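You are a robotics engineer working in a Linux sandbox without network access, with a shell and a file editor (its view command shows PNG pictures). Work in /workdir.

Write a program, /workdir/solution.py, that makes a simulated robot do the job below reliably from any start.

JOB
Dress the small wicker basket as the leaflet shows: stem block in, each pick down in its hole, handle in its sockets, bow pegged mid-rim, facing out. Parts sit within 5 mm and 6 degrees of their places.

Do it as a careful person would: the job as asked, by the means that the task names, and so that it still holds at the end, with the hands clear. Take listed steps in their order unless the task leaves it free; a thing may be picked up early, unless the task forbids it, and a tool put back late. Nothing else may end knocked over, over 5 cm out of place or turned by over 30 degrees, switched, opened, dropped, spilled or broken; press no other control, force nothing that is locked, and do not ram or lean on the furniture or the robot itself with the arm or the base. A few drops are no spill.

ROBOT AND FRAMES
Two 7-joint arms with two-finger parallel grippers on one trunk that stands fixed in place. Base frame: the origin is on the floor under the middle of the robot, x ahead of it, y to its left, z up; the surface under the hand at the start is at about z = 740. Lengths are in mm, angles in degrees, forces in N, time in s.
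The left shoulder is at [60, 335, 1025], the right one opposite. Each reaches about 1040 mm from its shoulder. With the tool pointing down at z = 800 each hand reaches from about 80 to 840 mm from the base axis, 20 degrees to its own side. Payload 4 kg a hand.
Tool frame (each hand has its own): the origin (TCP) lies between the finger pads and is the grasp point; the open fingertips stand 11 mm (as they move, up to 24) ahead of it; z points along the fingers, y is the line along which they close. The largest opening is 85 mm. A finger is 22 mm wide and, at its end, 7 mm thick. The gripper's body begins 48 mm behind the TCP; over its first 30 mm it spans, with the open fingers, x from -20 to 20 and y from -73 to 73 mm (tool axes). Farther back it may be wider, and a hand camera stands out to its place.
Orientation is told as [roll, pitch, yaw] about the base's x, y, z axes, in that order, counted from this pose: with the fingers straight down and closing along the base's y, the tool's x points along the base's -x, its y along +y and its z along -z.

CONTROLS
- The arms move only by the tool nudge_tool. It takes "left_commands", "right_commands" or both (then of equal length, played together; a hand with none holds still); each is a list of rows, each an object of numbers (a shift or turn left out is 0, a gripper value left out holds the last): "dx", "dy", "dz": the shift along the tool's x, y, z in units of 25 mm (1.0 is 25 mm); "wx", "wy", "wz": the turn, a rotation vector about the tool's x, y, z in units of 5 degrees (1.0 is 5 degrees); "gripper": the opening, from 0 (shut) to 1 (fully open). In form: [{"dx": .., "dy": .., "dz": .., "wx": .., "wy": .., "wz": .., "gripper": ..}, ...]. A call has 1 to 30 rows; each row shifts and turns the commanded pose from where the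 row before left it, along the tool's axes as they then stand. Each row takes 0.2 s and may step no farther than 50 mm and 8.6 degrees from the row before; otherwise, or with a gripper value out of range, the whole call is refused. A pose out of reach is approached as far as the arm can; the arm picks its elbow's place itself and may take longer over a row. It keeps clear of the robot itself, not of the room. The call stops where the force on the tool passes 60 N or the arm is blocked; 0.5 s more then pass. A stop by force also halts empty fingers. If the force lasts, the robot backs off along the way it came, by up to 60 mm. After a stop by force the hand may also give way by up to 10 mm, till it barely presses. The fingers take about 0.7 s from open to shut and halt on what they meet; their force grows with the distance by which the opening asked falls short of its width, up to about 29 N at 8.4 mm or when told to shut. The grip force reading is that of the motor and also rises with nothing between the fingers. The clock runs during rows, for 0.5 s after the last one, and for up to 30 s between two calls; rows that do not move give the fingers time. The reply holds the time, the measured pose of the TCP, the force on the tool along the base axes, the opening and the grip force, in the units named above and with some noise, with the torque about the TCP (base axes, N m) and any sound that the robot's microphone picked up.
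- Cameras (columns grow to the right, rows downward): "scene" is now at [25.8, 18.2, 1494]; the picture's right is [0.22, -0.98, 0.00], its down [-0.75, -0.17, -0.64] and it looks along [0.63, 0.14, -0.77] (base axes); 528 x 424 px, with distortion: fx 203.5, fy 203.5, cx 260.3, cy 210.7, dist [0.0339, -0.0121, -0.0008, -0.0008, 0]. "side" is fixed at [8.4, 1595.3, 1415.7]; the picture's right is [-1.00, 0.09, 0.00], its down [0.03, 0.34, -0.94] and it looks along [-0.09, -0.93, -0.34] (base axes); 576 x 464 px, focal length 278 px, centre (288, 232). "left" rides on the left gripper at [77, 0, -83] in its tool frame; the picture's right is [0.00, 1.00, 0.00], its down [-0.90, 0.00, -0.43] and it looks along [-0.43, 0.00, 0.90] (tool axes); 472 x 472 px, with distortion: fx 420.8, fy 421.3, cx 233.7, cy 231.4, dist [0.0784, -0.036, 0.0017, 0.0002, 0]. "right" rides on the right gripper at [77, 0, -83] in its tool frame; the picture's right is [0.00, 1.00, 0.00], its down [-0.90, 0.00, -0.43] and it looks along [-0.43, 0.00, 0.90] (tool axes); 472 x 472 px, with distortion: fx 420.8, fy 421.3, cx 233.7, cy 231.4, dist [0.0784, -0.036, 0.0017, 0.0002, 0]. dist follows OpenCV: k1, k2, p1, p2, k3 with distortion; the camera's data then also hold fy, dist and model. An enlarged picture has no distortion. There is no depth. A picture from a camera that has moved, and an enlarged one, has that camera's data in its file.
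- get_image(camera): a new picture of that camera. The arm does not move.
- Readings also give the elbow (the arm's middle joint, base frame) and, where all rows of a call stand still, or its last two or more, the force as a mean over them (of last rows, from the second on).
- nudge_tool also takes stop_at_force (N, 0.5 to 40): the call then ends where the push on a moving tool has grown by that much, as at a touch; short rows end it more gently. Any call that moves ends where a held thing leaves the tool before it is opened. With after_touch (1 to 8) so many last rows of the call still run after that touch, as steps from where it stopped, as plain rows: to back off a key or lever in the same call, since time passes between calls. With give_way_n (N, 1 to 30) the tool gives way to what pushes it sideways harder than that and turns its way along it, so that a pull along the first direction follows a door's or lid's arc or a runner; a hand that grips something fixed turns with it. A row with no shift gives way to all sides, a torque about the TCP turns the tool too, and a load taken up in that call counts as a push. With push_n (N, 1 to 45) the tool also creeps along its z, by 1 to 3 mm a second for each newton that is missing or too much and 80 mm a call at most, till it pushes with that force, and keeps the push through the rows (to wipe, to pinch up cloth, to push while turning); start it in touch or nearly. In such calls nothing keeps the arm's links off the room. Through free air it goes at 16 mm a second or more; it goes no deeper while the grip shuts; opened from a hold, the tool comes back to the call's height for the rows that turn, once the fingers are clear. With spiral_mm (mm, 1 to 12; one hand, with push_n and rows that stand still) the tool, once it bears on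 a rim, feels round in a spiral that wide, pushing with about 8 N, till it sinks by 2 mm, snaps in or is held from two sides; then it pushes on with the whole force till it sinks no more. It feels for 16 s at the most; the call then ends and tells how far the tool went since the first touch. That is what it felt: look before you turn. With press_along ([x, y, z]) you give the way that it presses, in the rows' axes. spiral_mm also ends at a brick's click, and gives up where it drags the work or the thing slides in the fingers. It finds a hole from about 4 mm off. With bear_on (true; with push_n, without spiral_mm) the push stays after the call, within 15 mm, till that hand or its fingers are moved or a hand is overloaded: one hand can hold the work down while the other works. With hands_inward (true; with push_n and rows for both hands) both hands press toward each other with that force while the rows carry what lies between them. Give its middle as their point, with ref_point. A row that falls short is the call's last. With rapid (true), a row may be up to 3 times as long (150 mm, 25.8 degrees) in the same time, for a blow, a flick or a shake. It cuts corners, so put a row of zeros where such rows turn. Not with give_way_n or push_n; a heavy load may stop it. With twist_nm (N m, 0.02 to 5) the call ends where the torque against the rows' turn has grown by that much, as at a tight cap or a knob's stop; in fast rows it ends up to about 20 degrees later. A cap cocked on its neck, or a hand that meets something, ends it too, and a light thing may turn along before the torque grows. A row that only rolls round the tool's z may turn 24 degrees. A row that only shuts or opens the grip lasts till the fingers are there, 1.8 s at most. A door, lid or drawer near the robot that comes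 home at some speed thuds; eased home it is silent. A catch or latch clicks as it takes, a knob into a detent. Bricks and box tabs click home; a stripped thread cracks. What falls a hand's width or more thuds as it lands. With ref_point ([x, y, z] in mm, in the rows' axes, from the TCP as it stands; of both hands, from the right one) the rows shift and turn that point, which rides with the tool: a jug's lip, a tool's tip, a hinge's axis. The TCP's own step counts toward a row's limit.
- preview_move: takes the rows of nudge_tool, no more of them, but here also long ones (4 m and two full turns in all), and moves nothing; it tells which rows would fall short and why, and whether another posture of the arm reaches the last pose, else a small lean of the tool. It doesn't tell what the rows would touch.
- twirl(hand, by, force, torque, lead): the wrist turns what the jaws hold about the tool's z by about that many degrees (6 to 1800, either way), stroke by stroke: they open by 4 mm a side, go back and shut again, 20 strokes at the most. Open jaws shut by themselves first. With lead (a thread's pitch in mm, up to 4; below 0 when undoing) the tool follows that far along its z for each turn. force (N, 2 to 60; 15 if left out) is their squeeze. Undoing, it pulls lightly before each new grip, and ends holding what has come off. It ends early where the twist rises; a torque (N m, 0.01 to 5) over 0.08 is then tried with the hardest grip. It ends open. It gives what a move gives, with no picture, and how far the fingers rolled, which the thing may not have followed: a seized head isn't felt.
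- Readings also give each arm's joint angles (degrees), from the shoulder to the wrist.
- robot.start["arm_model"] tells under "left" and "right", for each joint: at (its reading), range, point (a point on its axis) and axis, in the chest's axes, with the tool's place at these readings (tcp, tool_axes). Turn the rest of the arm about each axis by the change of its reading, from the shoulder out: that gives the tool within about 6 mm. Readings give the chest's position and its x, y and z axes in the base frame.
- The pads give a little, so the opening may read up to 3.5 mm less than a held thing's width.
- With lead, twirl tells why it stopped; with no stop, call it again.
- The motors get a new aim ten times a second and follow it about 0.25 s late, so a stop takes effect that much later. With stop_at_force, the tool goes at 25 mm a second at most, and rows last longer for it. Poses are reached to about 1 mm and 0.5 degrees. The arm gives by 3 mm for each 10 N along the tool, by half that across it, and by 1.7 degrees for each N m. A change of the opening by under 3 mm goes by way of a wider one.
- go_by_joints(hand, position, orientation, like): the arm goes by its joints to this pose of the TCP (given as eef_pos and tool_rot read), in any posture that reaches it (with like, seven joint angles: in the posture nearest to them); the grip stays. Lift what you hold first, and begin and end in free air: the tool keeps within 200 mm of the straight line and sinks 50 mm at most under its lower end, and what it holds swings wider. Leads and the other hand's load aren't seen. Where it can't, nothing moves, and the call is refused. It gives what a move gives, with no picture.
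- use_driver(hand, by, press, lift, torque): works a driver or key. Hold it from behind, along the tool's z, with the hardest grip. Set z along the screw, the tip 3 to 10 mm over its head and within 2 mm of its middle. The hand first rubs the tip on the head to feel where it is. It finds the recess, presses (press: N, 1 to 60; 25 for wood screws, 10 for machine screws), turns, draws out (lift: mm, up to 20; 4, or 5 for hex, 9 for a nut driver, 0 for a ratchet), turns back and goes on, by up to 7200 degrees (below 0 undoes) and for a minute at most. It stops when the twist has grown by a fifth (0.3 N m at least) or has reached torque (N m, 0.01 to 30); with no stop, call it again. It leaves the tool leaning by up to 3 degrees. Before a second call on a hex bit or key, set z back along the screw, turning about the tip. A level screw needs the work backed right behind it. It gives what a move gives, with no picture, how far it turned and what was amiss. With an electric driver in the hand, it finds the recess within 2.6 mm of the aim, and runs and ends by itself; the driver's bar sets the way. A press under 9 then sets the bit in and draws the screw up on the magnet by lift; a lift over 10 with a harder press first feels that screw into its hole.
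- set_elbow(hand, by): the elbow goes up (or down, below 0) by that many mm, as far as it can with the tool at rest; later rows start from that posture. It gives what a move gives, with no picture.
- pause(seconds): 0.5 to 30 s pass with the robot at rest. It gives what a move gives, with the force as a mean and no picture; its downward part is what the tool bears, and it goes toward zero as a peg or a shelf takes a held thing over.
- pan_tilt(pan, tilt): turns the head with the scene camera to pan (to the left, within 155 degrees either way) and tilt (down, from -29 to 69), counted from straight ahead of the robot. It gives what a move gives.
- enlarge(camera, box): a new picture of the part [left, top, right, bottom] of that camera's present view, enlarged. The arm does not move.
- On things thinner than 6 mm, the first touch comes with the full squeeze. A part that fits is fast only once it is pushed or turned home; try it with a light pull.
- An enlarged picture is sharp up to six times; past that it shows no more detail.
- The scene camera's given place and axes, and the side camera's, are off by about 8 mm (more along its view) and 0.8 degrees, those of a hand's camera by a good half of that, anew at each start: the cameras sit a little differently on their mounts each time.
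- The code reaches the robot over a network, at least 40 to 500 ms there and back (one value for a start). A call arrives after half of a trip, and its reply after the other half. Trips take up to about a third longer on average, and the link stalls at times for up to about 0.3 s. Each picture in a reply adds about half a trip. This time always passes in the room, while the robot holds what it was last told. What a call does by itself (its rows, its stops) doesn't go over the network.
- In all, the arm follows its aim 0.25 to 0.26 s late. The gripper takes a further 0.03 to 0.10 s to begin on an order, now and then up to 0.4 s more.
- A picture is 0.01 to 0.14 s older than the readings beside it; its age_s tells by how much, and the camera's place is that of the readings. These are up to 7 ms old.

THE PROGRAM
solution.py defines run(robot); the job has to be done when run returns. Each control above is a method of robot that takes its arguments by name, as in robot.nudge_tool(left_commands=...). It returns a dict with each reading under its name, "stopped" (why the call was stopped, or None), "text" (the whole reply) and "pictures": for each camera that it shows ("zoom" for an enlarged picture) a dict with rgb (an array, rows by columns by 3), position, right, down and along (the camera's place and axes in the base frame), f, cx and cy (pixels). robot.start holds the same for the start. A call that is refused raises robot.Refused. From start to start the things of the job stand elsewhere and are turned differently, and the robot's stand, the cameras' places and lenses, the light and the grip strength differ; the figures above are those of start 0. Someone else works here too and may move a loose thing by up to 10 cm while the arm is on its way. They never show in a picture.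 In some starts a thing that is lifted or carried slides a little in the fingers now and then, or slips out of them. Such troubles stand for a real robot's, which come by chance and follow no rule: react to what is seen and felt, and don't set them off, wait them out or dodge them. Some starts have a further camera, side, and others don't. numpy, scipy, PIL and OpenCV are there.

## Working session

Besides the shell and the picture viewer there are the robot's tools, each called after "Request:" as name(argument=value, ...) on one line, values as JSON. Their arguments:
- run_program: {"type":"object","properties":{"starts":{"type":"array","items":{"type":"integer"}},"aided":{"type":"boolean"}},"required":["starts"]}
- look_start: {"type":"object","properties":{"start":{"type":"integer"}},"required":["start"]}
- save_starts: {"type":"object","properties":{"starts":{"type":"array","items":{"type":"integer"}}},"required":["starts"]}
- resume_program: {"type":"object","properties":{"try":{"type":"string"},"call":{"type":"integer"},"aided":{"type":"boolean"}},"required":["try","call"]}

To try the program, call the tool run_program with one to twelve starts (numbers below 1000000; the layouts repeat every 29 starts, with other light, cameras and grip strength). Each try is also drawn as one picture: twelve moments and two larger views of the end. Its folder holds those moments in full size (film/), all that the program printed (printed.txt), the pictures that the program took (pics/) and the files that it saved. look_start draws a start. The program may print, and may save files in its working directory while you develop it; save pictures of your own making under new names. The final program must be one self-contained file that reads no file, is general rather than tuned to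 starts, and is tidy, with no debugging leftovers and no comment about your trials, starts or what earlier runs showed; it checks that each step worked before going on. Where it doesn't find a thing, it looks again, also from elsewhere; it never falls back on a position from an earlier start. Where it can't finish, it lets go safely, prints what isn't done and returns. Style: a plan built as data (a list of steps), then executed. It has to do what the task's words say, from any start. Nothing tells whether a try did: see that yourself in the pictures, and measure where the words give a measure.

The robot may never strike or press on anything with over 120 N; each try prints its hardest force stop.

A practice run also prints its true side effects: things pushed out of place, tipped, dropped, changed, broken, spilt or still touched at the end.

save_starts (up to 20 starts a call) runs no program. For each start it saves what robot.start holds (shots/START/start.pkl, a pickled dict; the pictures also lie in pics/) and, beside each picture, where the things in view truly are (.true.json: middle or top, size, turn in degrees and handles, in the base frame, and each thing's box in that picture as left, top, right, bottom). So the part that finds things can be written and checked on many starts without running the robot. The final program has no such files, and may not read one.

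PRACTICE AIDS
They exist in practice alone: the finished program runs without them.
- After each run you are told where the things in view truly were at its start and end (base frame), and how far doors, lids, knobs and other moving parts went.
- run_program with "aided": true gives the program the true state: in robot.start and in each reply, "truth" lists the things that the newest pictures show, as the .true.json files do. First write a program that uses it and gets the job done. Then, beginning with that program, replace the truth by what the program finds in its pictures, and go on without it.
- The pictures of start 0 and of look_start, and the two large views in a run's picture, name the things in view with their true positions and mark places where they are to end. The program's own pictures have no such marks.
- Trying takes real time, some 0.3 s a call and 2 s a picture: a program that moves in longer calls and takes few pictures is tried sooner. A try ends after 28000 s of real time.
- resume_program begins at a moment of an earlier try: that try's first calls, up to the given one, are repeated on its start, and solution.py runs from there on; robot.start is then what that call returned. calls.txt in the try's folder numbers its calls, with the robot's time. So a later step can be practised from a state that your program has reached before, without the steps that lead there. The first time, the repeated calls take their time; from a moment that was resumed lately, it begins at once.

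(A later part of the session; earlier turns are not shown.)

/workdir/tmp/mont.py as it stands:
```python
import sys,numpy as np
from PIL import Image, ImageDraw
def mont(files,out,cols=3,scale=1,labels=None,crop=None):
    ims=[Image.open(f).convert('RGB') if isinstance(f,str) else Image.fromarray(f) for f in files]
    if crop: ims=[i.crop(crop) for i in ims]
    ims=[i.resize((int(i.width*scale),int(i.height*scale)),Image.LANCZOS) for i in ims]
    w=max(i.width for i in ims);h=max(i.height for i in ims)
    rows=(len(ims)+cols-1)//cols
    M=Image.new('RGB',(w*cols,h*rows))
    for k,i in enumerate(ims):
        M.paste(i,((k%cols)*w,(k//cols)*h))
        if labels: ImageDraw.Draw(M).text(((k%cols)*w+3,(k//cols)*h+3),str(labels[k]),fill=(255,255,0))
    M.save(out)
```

View /workdir/tmp/b.png

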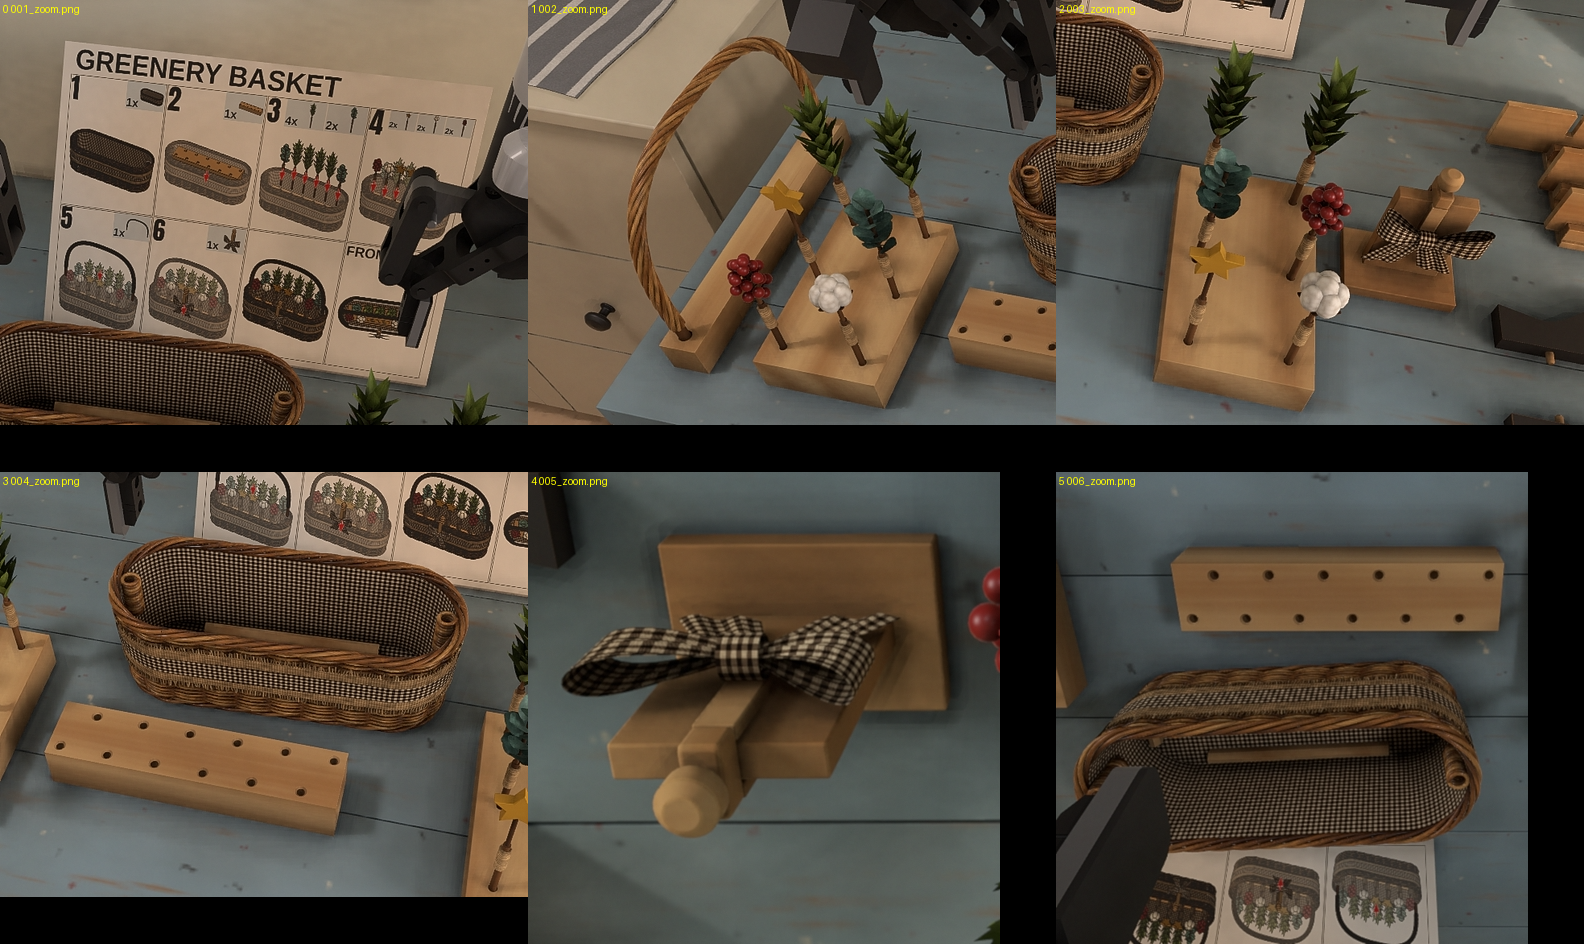

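View /workdir/tmp/a.png

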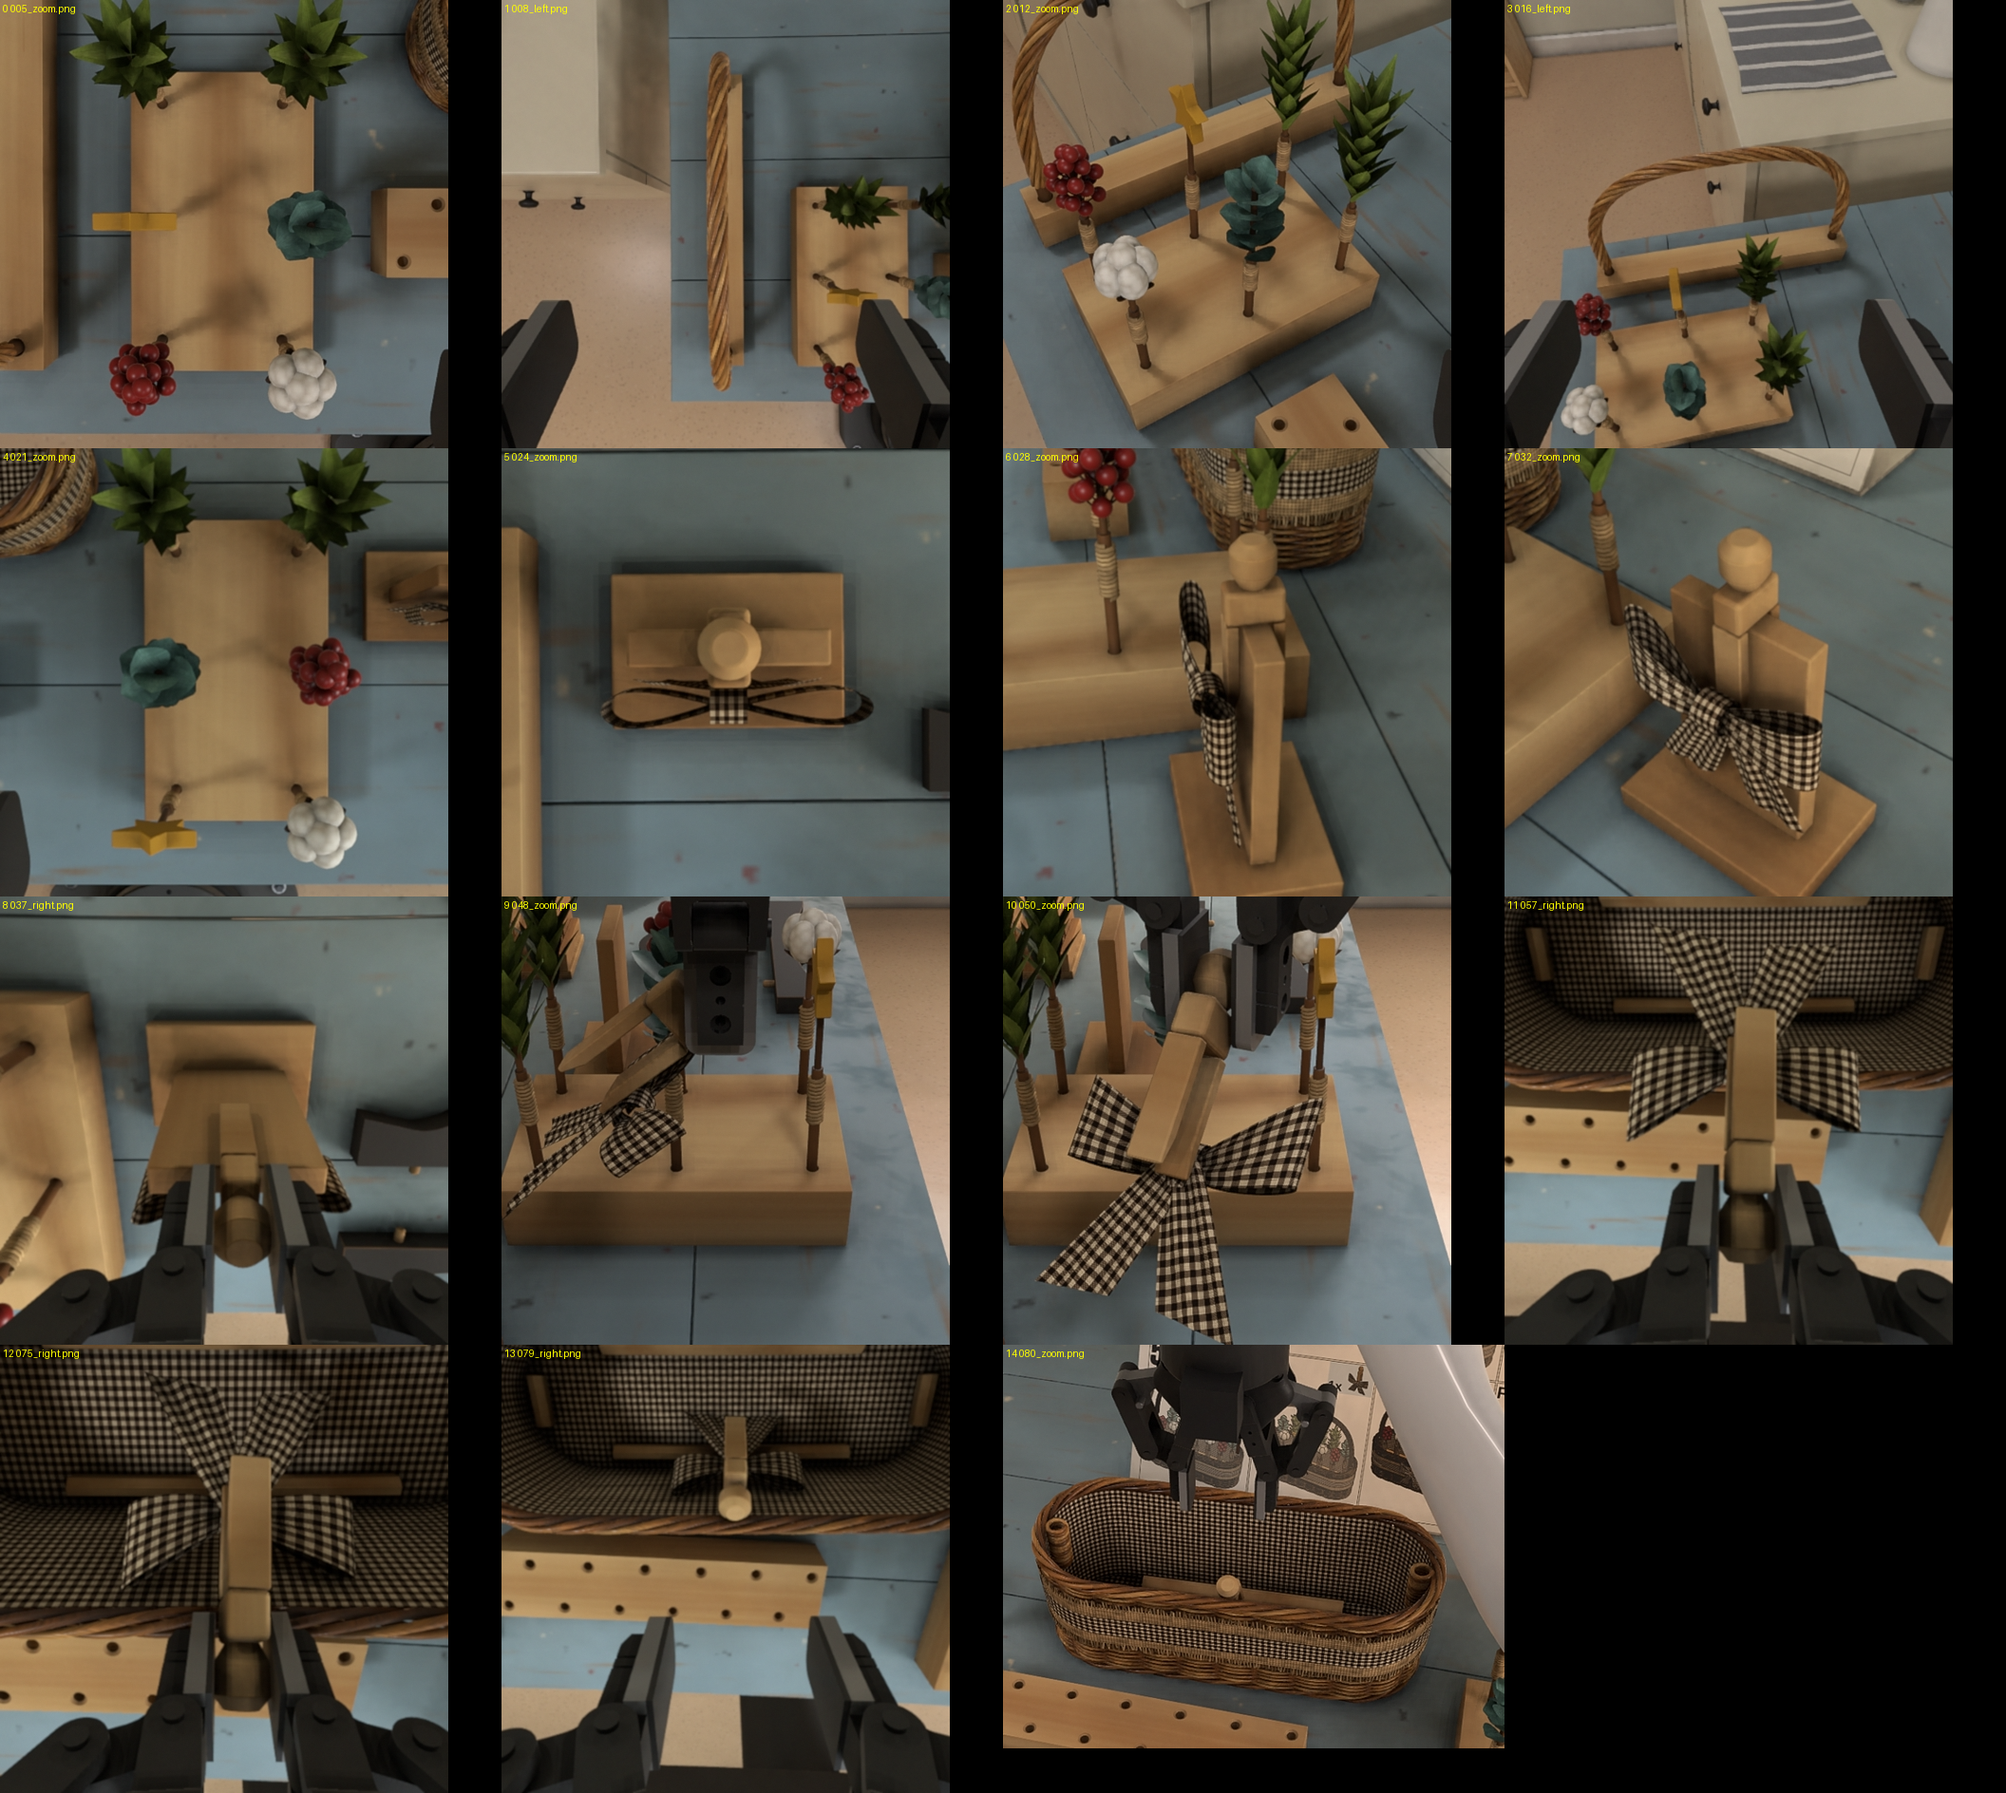

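```bash
cd /workdir && python - <<'E'
import sys,json,pickle,numpy as np
sys.path.insert(0,'tmp')
from mont import mont
rows=[]
for s in range(29):
    T=json.load(open(f'shots/{s}/pics/000_scene.true.json'))['things']
    g=lambda n:[t for t in T if n in t['name']]
    st=pickle.load(open(f'shots/{s}/start.pkl','rb'))
    b,k,h=g('wicker')[0],g('block')[0],g('bow')
    print(s,b['centre'][:2],b['yaw'],k['centre'][:2],k['yaw'],h[0]['centre'][:2] if h else None,np.round(st['left_eef_pos']),np.round(st['right_eef_pos']),st['head pan, tilt'],round(st['pictures']['scene']['f']),'side' in st['pictures'])
mont([f'shots/{s}/pics/000_scene.png' for s in (1,2,3,5,7,9,12,16,20)],'tmp/a.png',3,1,(1,2,3,5,7,9,12,16,20))
print(open('runs/010_start0/pics/005_zoom.json').read())
print(st['arm_model']['left'])
E
```

```text
0 [623.0, 144.0] -87.0 [488.0, 193.0] -90.0 [539.0, -238.0] [ 398.  231. 1143.] [ 448. -102. 1123.] [12.5, 50.0] 204 True
1 [655.0, 114.0] -90.0 [486.0, 92.0] -72.0 [589.0, -288.0] [ 396.  232. 1140.] [ 439. -137. 1048.] [8.9, 42.9] 252 True
2 [601.0, 44.0] -83.0 [457.0, 49.0] -97.0 [539.0, -338.0] [ 361.  106. 1146.] [ 430. -164. 1063.] [6.7, 51.5] 230 True
3 [634.0, 178.0] -93.0 [453.0, 106.0] -86.0 [539.0, -238.0] [ 401.  225. 1132.] [ 438. -139. 1096.] [15.7, 51.1] 206 True
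4 [616.0, 134.0] -91.0 [448.0, 154.0] -106.0 [539.0, -238.0] [ 451.  303. 1116.] [ 446. -112. 1134.] [15.3, 50.4] 236 True
5 [595.0, 135.0] -87.0 [449.0, 112.0] -96.0 [539.0, -238.0] [ 403.  222. 1096.] [ 435. -148. 1095.] [14.2, 51.5] 214 True
6 [666.0, 147.0] -86.0 [532.0, 220.0] -93.0 [639.0, -238.0] [ 402.  224. 1133.] [ 449. -603. 1086.] [13.6, 47.6] 252 True
7 [601.0, 143.0] -84.0 [429.0, 112.0] -103.0 [539.0, -238.0] [ 474.  266. 1063.] [ 365.  -89. 1141.] [15.6, 50.5] 248 True
8 [733.0, 115.0] -92.0 [570.0, 62.0] -86.0 [689.0, -288.0] [ 296.  586. 1084.] [ 443. -123. 1060.] [3.1, 44.3] 238 True
9 [549.0, 57.0] -93.0 [401.0, 35.0] -87.0 [539.0, -338.0] [ 428.  168. 1106.] [ 416. -195. 1080.] [6.7, 51.9] 244 True
10 [616.0, 136.0] -94.0 [421.0, 202.0] -99.0 [539.0, -238.0] [ 475.  263. 1040.] [ 447. -109. 1037.] [15.8, 52.6] 221 True
11 [619.0, 150.0] -92.0 [404.0, 124.0] -94.0 [539.0, -238.0] [ 378.  262. 1146.] [ 443. -122. 1066.] [12.7, 51.5] 263 True
12 [611.0, 150.0] -99.0 [407.0, 156.0] -88.0 [539.0, -238.0] [ 440.  320. 1066.] [ 437. -142. 1106.] [15.6, 49.1] 253 True
13 [658.0, 117.0] -90.0 [483.0, 95.0] -83.0 [589.0, -288.0] [ 477.  260. 1064.] [ 432. -157. 1146.] [10.1, 51.3] 260 True
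14 [569.0, 90.0] -94.0 [402.0, 130.0] -81.0 [489.0, -288.0] [ 472.  270. 1055.] [ 424. -177. 1082.] [11.2, 52.9] 229 True
15 [606.0, 163.0] -92.0 [462.0, 183.0] -99.0 [539.0, -238.0] [ 446.  310. 1068.] [ 438. -139. 1088.] [13.6, 48.5] 222 True
16 [614.0, 169.0] -99.0 [461.0, 194.0] -81.0 [539.0, -238.0] [ 406.  215. 1126.] [ 450.  -94. 1112.] [15.5, 50.0] 257 True
17 [723.0, 136.0] -87.0 [546.0, 134.0] -105.0 [639.0, -238.0] [ 449.  306. 1064.] [ 444. -118. 1056.] [10.6, 51.9] 238 True
18 [606.0, 155.0] -90.0 [443.0, 164.0] -85.0 [539.0, -238.0] [ 503.  361. 1072.] [ 454.  -73. 1046.] [13.1, 54.5] 262 True
19 [556.0, 152.0] -92.0 [429.0, 174.0] -95.0 [539.0, -238.0] [ 466.  280. 1099.] [ 361. -106. 1143.] [15.2, 49.9] 232 True
20 [611.0, 174.0] -105.0 [448.0, 129.0] -92.0 [539.0, -238.0] [ 403.  221. 1136.] [ 373.  -50. 1080.] [13.4, 57.2] 262 True
21 [661.0, 185.0] -86.0 [515.0, 213.0] -87.0 [639.0, -238.0] [ 452.  301. 1099.] [ 440. -135. 1120.] [15.2, 49.8] 275 True
22 [634.0, 136.0] -88.0 [509.0, 100.0] -87.0 [589.0, -288.0] [ 466.  280. 1076.] [ 433. -155. 1059.] [9.6, 48.8] 217 True
23 [558.0, 62.0] -98.0 [430.0, 71.0] -90.0 [539.0, -338.0] [ 490.  236. 1059.] [ 436. -145. 1063.] [6.0, 53.5] 270 True
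24 [535.0, 55.0] -93.0 [344.0, 9.0] -70.0 [439.0, -338.0] [ 412.  204. 1142.] [ 433. -155. 1116.] [7.6, 51.3] 263 True
25 [581.0, 154.0] -84.0 [433.0, 135.0] -100.0 [539.0, -238.0] [ 488.  306. 1041.] [ 435. -148. 1083.] [13.4, 50.8] 220 True
26 [707.0, 176.0] -93.0 [569.0, 183.0] -96.0 [639.0, -238.0] [ 445.  311. 1087.] [ 444. -120. 1111.] [9.9, 40.7] 222 True
27 [569.0, 70.0] -96.0 [422.0, 66.0] -82.0 [539.0, -338.0] [ 415.  199. 1134.] [ 413. -202. 1114.] [6.6, 51.0] 225 True
28 [600.0, 171.0] -90.0 [393.0, 143.0] -91.0 [539.0, -238.0] [ 403.  222. 1091.] [ 453.  -78. 1051.] [15.8, 51.0] 258 True
{"position": [497.7, 422.2, 1179.4], "right": [0.0027, -1.0, -0.0007], "down": [-0.9999, -0.0027, 0.0164], "along": [-0.0164, 0.0006, -0.9999], "f": 668.1, "cx": 235.4, "cy": 236.9, "age_s": 0.089}
{'at': [-39.84, 27.13, -87.39, 89.62, 27.1, 89.16, 132.34], 'range': [[-175.0, 175.0], [-126.0, 126.0], [-175.0, 175.0], [2.0, 145.0], [-175.0, 175.0], [-117.0, 117.0], [-175.0, 175.0]], 'point': [[60.0, 330.0, -128.4], [56.6, 334.1, 0.0], [126.1, 400.5, 187.2], [195.6, 458.1, 377.4], [331.8, 300.2, 377.2], [403.0, 221.7, 375.6], [402.9, 221.6, 208.2]], 'axis': [[0.0, 0.0, -1.0], [-0.6406, 0.7679, 0.0], [0.3501, 0.2921, 0.89], [0.6535, 0.6045, -0.4555], [0.6734, -0.7392, -0.0148], [0.7393, 0.6734, -0.0001], [-0.0001, 0.0, -1.0]], 'slides': [False, False, False, False, False, False, False], 'tcp': [402.8, 221.6, 66.1], 'tool_axes': [[-1.0, 0.0002, 0.0001], [0.0002, 1.0, 0.0], [-0.0001, 0.0, -1.0]]}
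```

View /workdir/tmp/a.png

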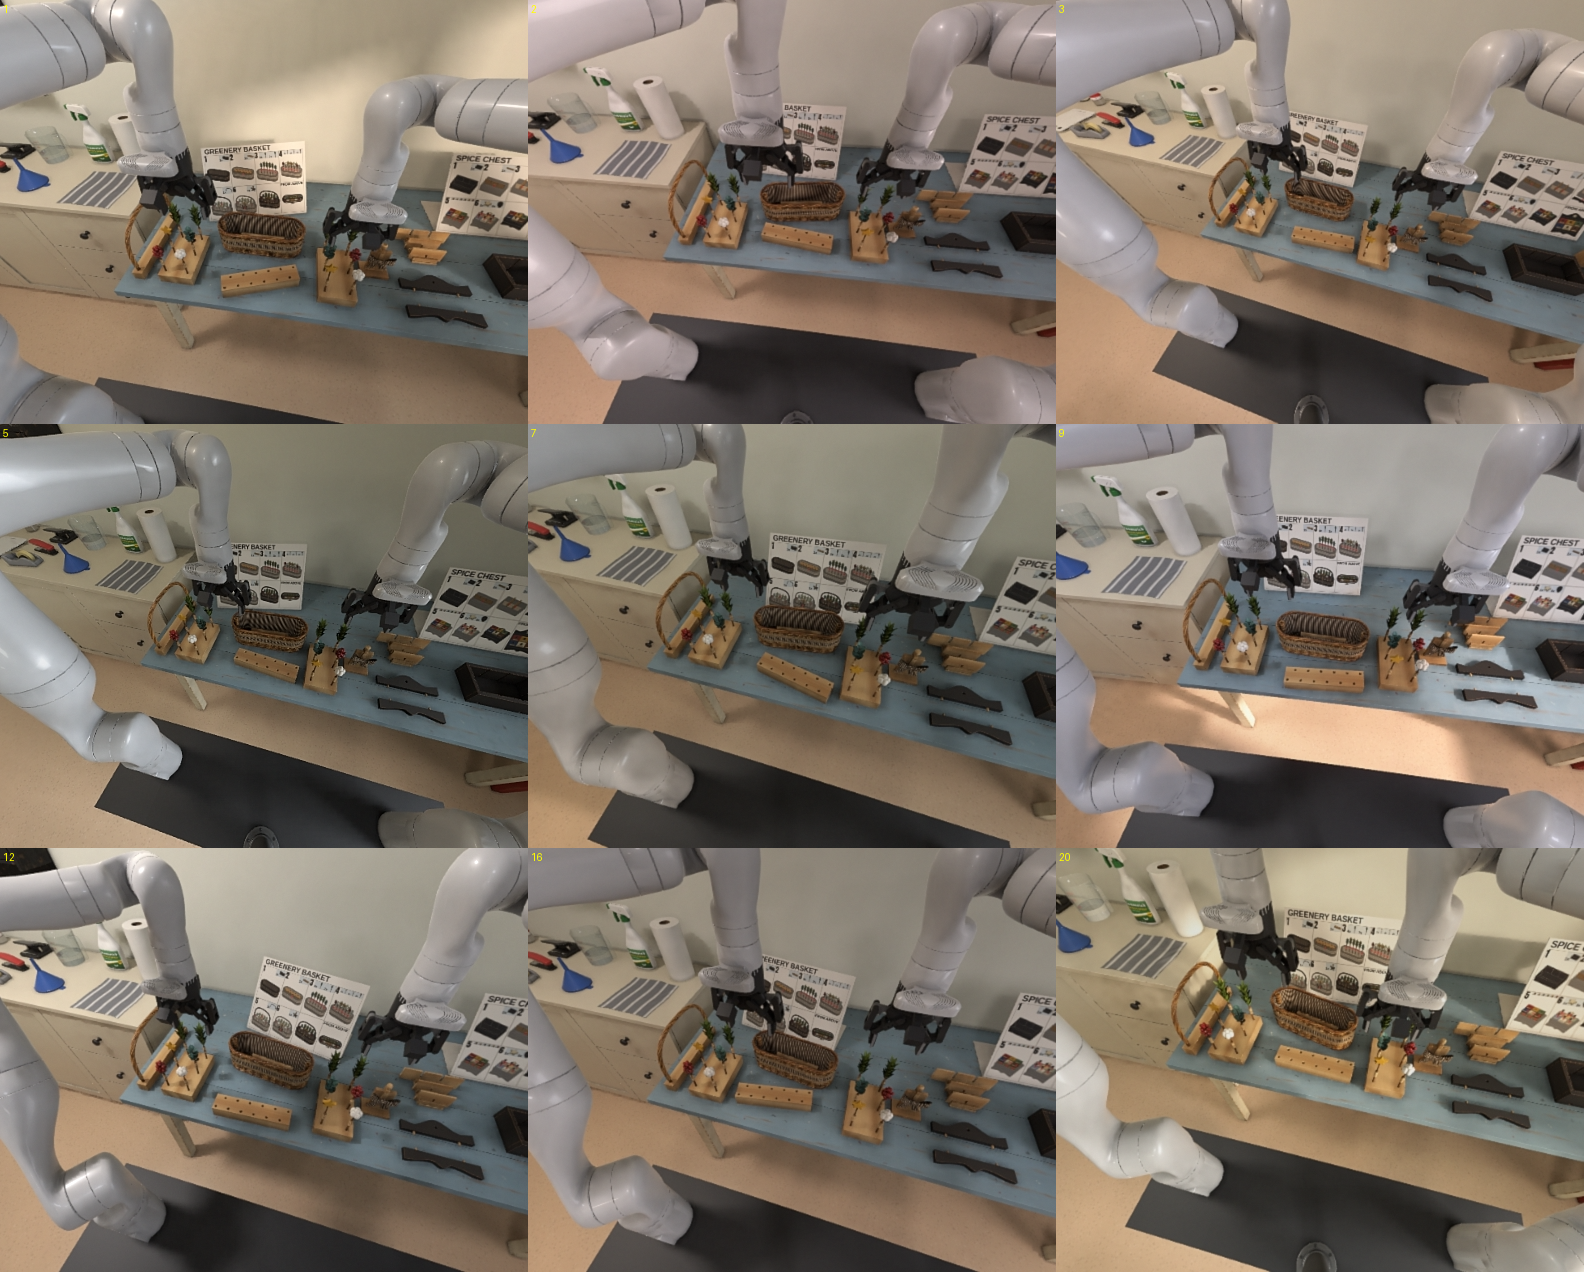

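```bash
mkdir -p /workdir/src && cd /workdir && cat > src/a_base.py <<'E'
"""Dress the small wicker basket: stem block, twelve picks, handle and bow.

Lengths are in mm and angles in degrees. A pose is a 4 x 4 matrix in the base frame.
"""
import itertools
from dataclasses import dataclass, field

import cv2
import numpy as np
from scipy import ndimage
from scipy.optimize import least_squares
from scipy.spatial.transform import Rotation


class Trouble(Exception):
    """A step did not work."""


class Slipped(Trouble):
    """The held thing has left the fingers."""


# ---------------------------------------------------------------- geometry

UP = np.array([0.0, 0.0, 1.0])
TOOL_DOWN = np.diag([-1.0, 1.0, -1.0])


def norm(vectors):
    return np.linalg.norm(vectors, axis=-1)


def unit(vector):
    return np.asarray(vector, float) / np.linalg.norm(vector)


def wrap(angle, period=360):
    return (angle + period / 2) % period - period / 2


def heading(vector):
    return np.degrees(np.arctan2(vector[1], vector[0]))


def level(angle):
    """The level unit vector with this heading."""
    return np.array([np.cos(np.radians(angle)), np.sin(np.radians(angle)), 0.0])


def spin(vector):
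    return Rotation.from_rotvec(vector, degrees=True).as_matrix()


def spin_of(matrix):
    return Rotation.from_matrix(matrix).as_rotvec(degrees=True)


def pose_of(place, axes=np.eye(3)):
    pose = np.eye(4)
    pose[:3, :3], pose[:3, 3] = axes, place
    return pose


def standing(x, y, z, yaw):
    """The pose of an upright thing."""
    return pose_of([x, y, z], spin(UP * yaw))


def yaw_of(pose):
    return heading(pose[:3, 0])


def inverse(pose):
    return np.linalg.inv(pose)


def placed(pose, points):
    return np.asarray(points, float) @ pose[:3, :3].T + pose[:3, 3]


def shifted(pose, shift):
    return pose_of(pose[:3, 3] + shift, pose[:3, :3])


def between(first, second, share):
    turn = spin_of(first[:3, :3].T @ second[:3, :3])
    return pose_of(first[:3, 3] * (1 - share) + second[:3, 3] * share,
                   first[:3, :3] @ spin(turn * share))


def leaning(toward, tilt, roll=0):
    """Tool axes: fingers down but swung toward a heading, the hand's camera on that side."""
    swing = Rotation.from_euler("ZYZ", [toward, -tilt, roll], degrees=True)
    return swing.as_matrix() @ np.diag([1.0, -1.0, -1.0])


def grid(first, second):
    """All pairs of two ranges, as an array of rows by columns by 2."""
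    return np.stack(np.meshgrid(first, second, indexing="ij"), -1)


def at_height(points, z):
    points = np.asarray(points, float)
    return np.concatenate([points[..., :2], np.full(points.shape[:-1] + (1,), z, float)], -1)


# ---------------------------------------------------------------- pictures

class View:
    """A picture with its camera; `mount` corrects the camera's given place and axes."""

    def __init__(self, picture, mount=np.zeros(6)):
        self.picture = picture
        self.rgb = np.ascontiguousarray(picture["rgb"][..., :3])
        given = np.array([picture[key] for key in ("right", "down", "along")], float).T
        left, _, right = np.linalg.svd(given)
        given = left @ right
        self.place = np.asarray(picture["position"], float) + given @ mount[:3]
        self.axes = given @ spin(mount[3:])
        self.focal = np.array([picture["f"], picture.get("fy", picture["f"])], float)
        self.middle = np.array([picture["cx"], picture["cy"]], float)
        self.size = np.array(self.rgb.shape[1::-1])
        self.lens = picture.get("dist")

    def project(self, points):
        local = (np.asarray(points, float) - self.place) @ self.axes
        depth = np.maximum(local[..., 2], 1.0)
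        x, y = local[..., 0] / depth, local[..., 1] / depth
        if self.lens is not None:
            k1, k2, p1, p2, k3 = self.lens
            rr = np.minimum(x * x + y * y, 3.0)
            gain = 1 + rr * (k1 + rr * (k2 + rr * k3))
            x, y = (x * gain + 2 * p1 * x * y + p2 * (rr + 2 * x * x),
                    y * gain + 2 * p2 * x * y + p1 * (rr + 2 * y * y))
        return np.stack([x, y], -1) * self.focal + self.middle

    def shows(self, points, border=3):
        pixels = self.project(points)
        return np.all((pixels > border) & (pixels < self.size - 1 - border), -1)

    def colours(self, points):
        """The colours seen at an array of points."""
        pixels = self.project(points)
        image = self.rgb.astype(np.float32)
        return np.stack([ndimage.map_coordinates(image[..., channel], [pixels[..., 1], pixels[..., 0]],
                                                 order=1, mode="nearest")
                         for channel in range(3)], -1)
E
cat > src/b_robot.py <<'E'


# ---------------------------------------------------------------- the robot

FULL_OPENING = 85.0
CAMERA_PLACE = np.array([77.0, 0.0, -83.0])
CAMERA_ALONG = np.array([-0.4292, 0.0, 0.9032])
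CAMERA_DOWN_TILT = 25
EASY_POSTURE = [0, 10, 0, 80, 0, 90, 0]


class Rig:
    """The robot, its newest readings and what is known of its cameras' mounts."""

    def __init__(self, robot):
        self.robot = robot
        self.reading = dict(robot.start)
        self.scene_frame = robot.start["pictures"]["scene"]
        self.arms = [Arm(self, "left", 1), Arm(self, "right", -1)]

    def call(self, control, **arguments):
        try:
            reply = getattr(self.robot, control)(**arguments)
        except self.robot.Refused as refusal:
            raise Trouble(f"{control} was refused: {refusal}") from refusal
        self.reading.update(reply)
        return reply

    def picture(self, camera, box=None):
        if box is None:
            return self.call("get_image", camera=camera)["pictures"][camera]
        return self.call("enlarge", camera=camera, box=box)["pictures"]["zoom"]

    def scene_view(self, points, mount=np.zeros(6)):
        """The head camera's picture, enlarged round these points."""
        whole = View(self.scene_frame, mount)
        pixels = whole.project(np.reshape(points, (-1, 3)))
        low, high = pixels.min(0), pixels.max(0)
        half = whole.size * np.clip(np.max((high - low + 4) / whole.size), 1 / 6, 1) / 2
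        middle = np.clip((low + high) / 2, half, whole.size - half)
        box = [int(round(edge)) for edge in (*(middle - half), *(middle + half))]
        return View(self.picture("scene", box), mount)


class Arm:
    def __init__(self, rig, name, side):
        self.rig, self.name, self.side = rig, name, side
        self.shoulder = np.array([60.0, 335.0 * side, 1025.0])
        self.rest = pose_of([340, 500 * side, 1150], leaning(0, 10))
        self.mount = np.zeros(6)
        self.scene_mount = np.zeros(6)

    def read(self, key):
        return np.array(self.rig.reading[f"{self.name}_{key}"], float)

    @property
    def pose(self):
        turn = Rotation.from_euler("xyz", self.read("tool_rot"), degrees=True)
        return pose_of(self.read("eef_pos"), turn.as_matrix() @ TOOL_DOWN)

    @property
    def width(self):
        return float(self.read("gripper_width"))

    def rows(self, path, step, turn):
        rows, last = [], self.pose
        for pose in path:
            shift = pose[:3, 3] - last[:3, 3]
            swing = spin_of(last[:3, :3].T @ pose[:3, :3])
            count = int(np.ceil(max(norm(shift) / step, norm(swing) / turn, 1)))
            for index in range(count):
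                axes = last[:3, :3] @ spin(swing * index / count)
                values = np.r_[shift @ axes / 25, swing / 5] / count
                rows.append(dict(zip(("dx", "dy", "dz", "wx", "wy", "wz"), values.tolist())))
            last = pose
        return rows

    def send(self, rows, **options):
        """Plays rows and tells why they were stopped, if they were."""
        for first in range(0, len(rows), 30):
            reply = self.rig.call("nudge_tool", **{f"{self.name}_commands": rows[first:first + 30]},
                                  **options)
            if reply["stopped"]:
                return reply["stopped"]
        return None

    def move(self, *path, step=45, turn=8, opening=None, **options):
        rows = self.rows(path, step, turn)
        if opening is not None:
            rows[0]["gripper"] = opening / FULL_OPENING
        return self.send(rows, **options)

    def grip(self, opening):
        self.send([{"gripper": float(np.clip(opening / FULL_OPENING, 0, 1))}])
        return self.width

    def swing_to(self, pose):
        """Goes to a pose in free air in an easy posture."""
        angles = Rotation.from_matrix(pose[:3, :3] @ TOOL_DOWN).as_euler("xyz", degrees=True)
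        self.rig.call("go_by_joints", hand=self.name, position=pose[:3, 3].tolist(),
                      orientation=angles.tolist(), like=EASY_POSTURE)

    def view(self, zoom=1):
        box = None
        if zoom > 1:
            half = int(236 / zoom)
            box = [236 - half, 236 - half, 236 + half, 236 + half]
        return View(self.rig.picture(self.name, box), self.mount)


def viewing(point, distance, axes):
    """The tool pose at which the hand's camera looks at a point."""
    return pose_of(point - axes @ (CAMERA_PLACE + CAMERA_ALONG * distance), axes)
E
cat > dev/log.py <<'E'


import pickle
LOG=[]
_pic=Rig.picture
def _logged(self,camera,box=None):
    p=_pic(self,camera,box)
    LOG.append(dict(cam=camera,box=box,pic=p,pose={a.name:a.pose for a in self.arms},truth=self.reading.get('truth'),tag=TAG[0],t=self.reading.get('time_s'),
       mount={a.name:(a.mount.copy(),a.scene_mount.copy()) for a in self.arms}))
    return p
Rig.picture=_logged
TAG=['']
def save(): pickle.dump(LOG,open('log.pkl','wb'))
def truth(rig,name): return [t for t in rig.reading.get('truth') or [] if name in t['name']]
np.set_printoptions(precision=2,suppress=True,linewidth=170)
E
cat > dev/e8.py <<'E'

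def run(robot):
    rig=Rig(robot); L,R=rig.arms
    rng=np.random.default_rng(1)
    for a in rig.arms:
        p=a.pose; a.move(shifted(p,UP*max(0,1130-p[2,3])))
    for a in rig.arms:
        t0=rig.reading['time_s']; a.swing_to(a.rest); print(a.name,a.read('joint angles'),a.pose[:3,3],rig.reading['time_s']-t0,rig.reading['stopped'])
    TAG[0]='survey'
    rig.picture('scene'); T=rig.reading['truth']
    g=lambda n:np.array([t['centre'] for t in T if n in t['name']],float)
    for y0,y1 in((-450,-50),(-100,350),(300,680)):
        rig.scene_view([[x,y,z] for x in(250,850) for y in(y0,y1) for z in(740,)])
    picks=g('pick'); lr=picks[picks[:,1]>g('wicker')[0][1]].mean(0); rr=picks[picks[:,1]<g('wicker')[0][1]].mean(0)
    def look(a,tag,X,z,d,az=0,th=25,zoom=1):
        TAG[0]=tag
        P=viewing(np.array([X[0]+rng.normal()*6,X[1]+rng.normal()*6,z]),d,leaning(az,th))
        s=a.move(P); print(tag,a.name,a.pose[:3,3]-P[:3,3],a.read('joint angles'),a.read('elbow'),s or '')
        a.view(zoom); return P
    look(L,'handle',g('handle')[0],770,440)
    look(L,'rack',lr,780,420)
    look(L,'basket',g('wicker')[0],850,350)
    P=look(L,'block',g('block')[0],785,300)
    for i in range(3):
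        Q=shifted(P,rng.normal(size=3)*25); L.move(Q); errs=[]
        for k in range(5):
            errs.append(np.round(placed(L.pose,[0,0,140])-placed(Q,[0,0,140]),1).tolist()); L.move(Q)
        print(errs)
    rows=L.rows([pose_of([800,100,1100],leaning(0,0)),pose_of([600,100,1000],leaning(170,10))],1e4,1e4)
    r=robot.preview_move(left_commands=rows); print({k:v for k,v in r.items() if k!='truth'})
    r=robot.preview_move(left_commands=L.rows([L.rest],1e4,1e4)); print(r['text'])
    L.move(L.rest); print(L.read('joint angles'))
    look(R,'bow',g('bow')[0],860,300)
    look(R,'rack',rr,780,420)
    look(R,'block',g('block')[0],785,300,az=20)
    R.move(R.rest); print(R.read('joint angles'))
    save()
E
cat src/a_base.py src/b_robot.py dev/log.py dev/e8.py > solution.py
```

```text
(no output)
```

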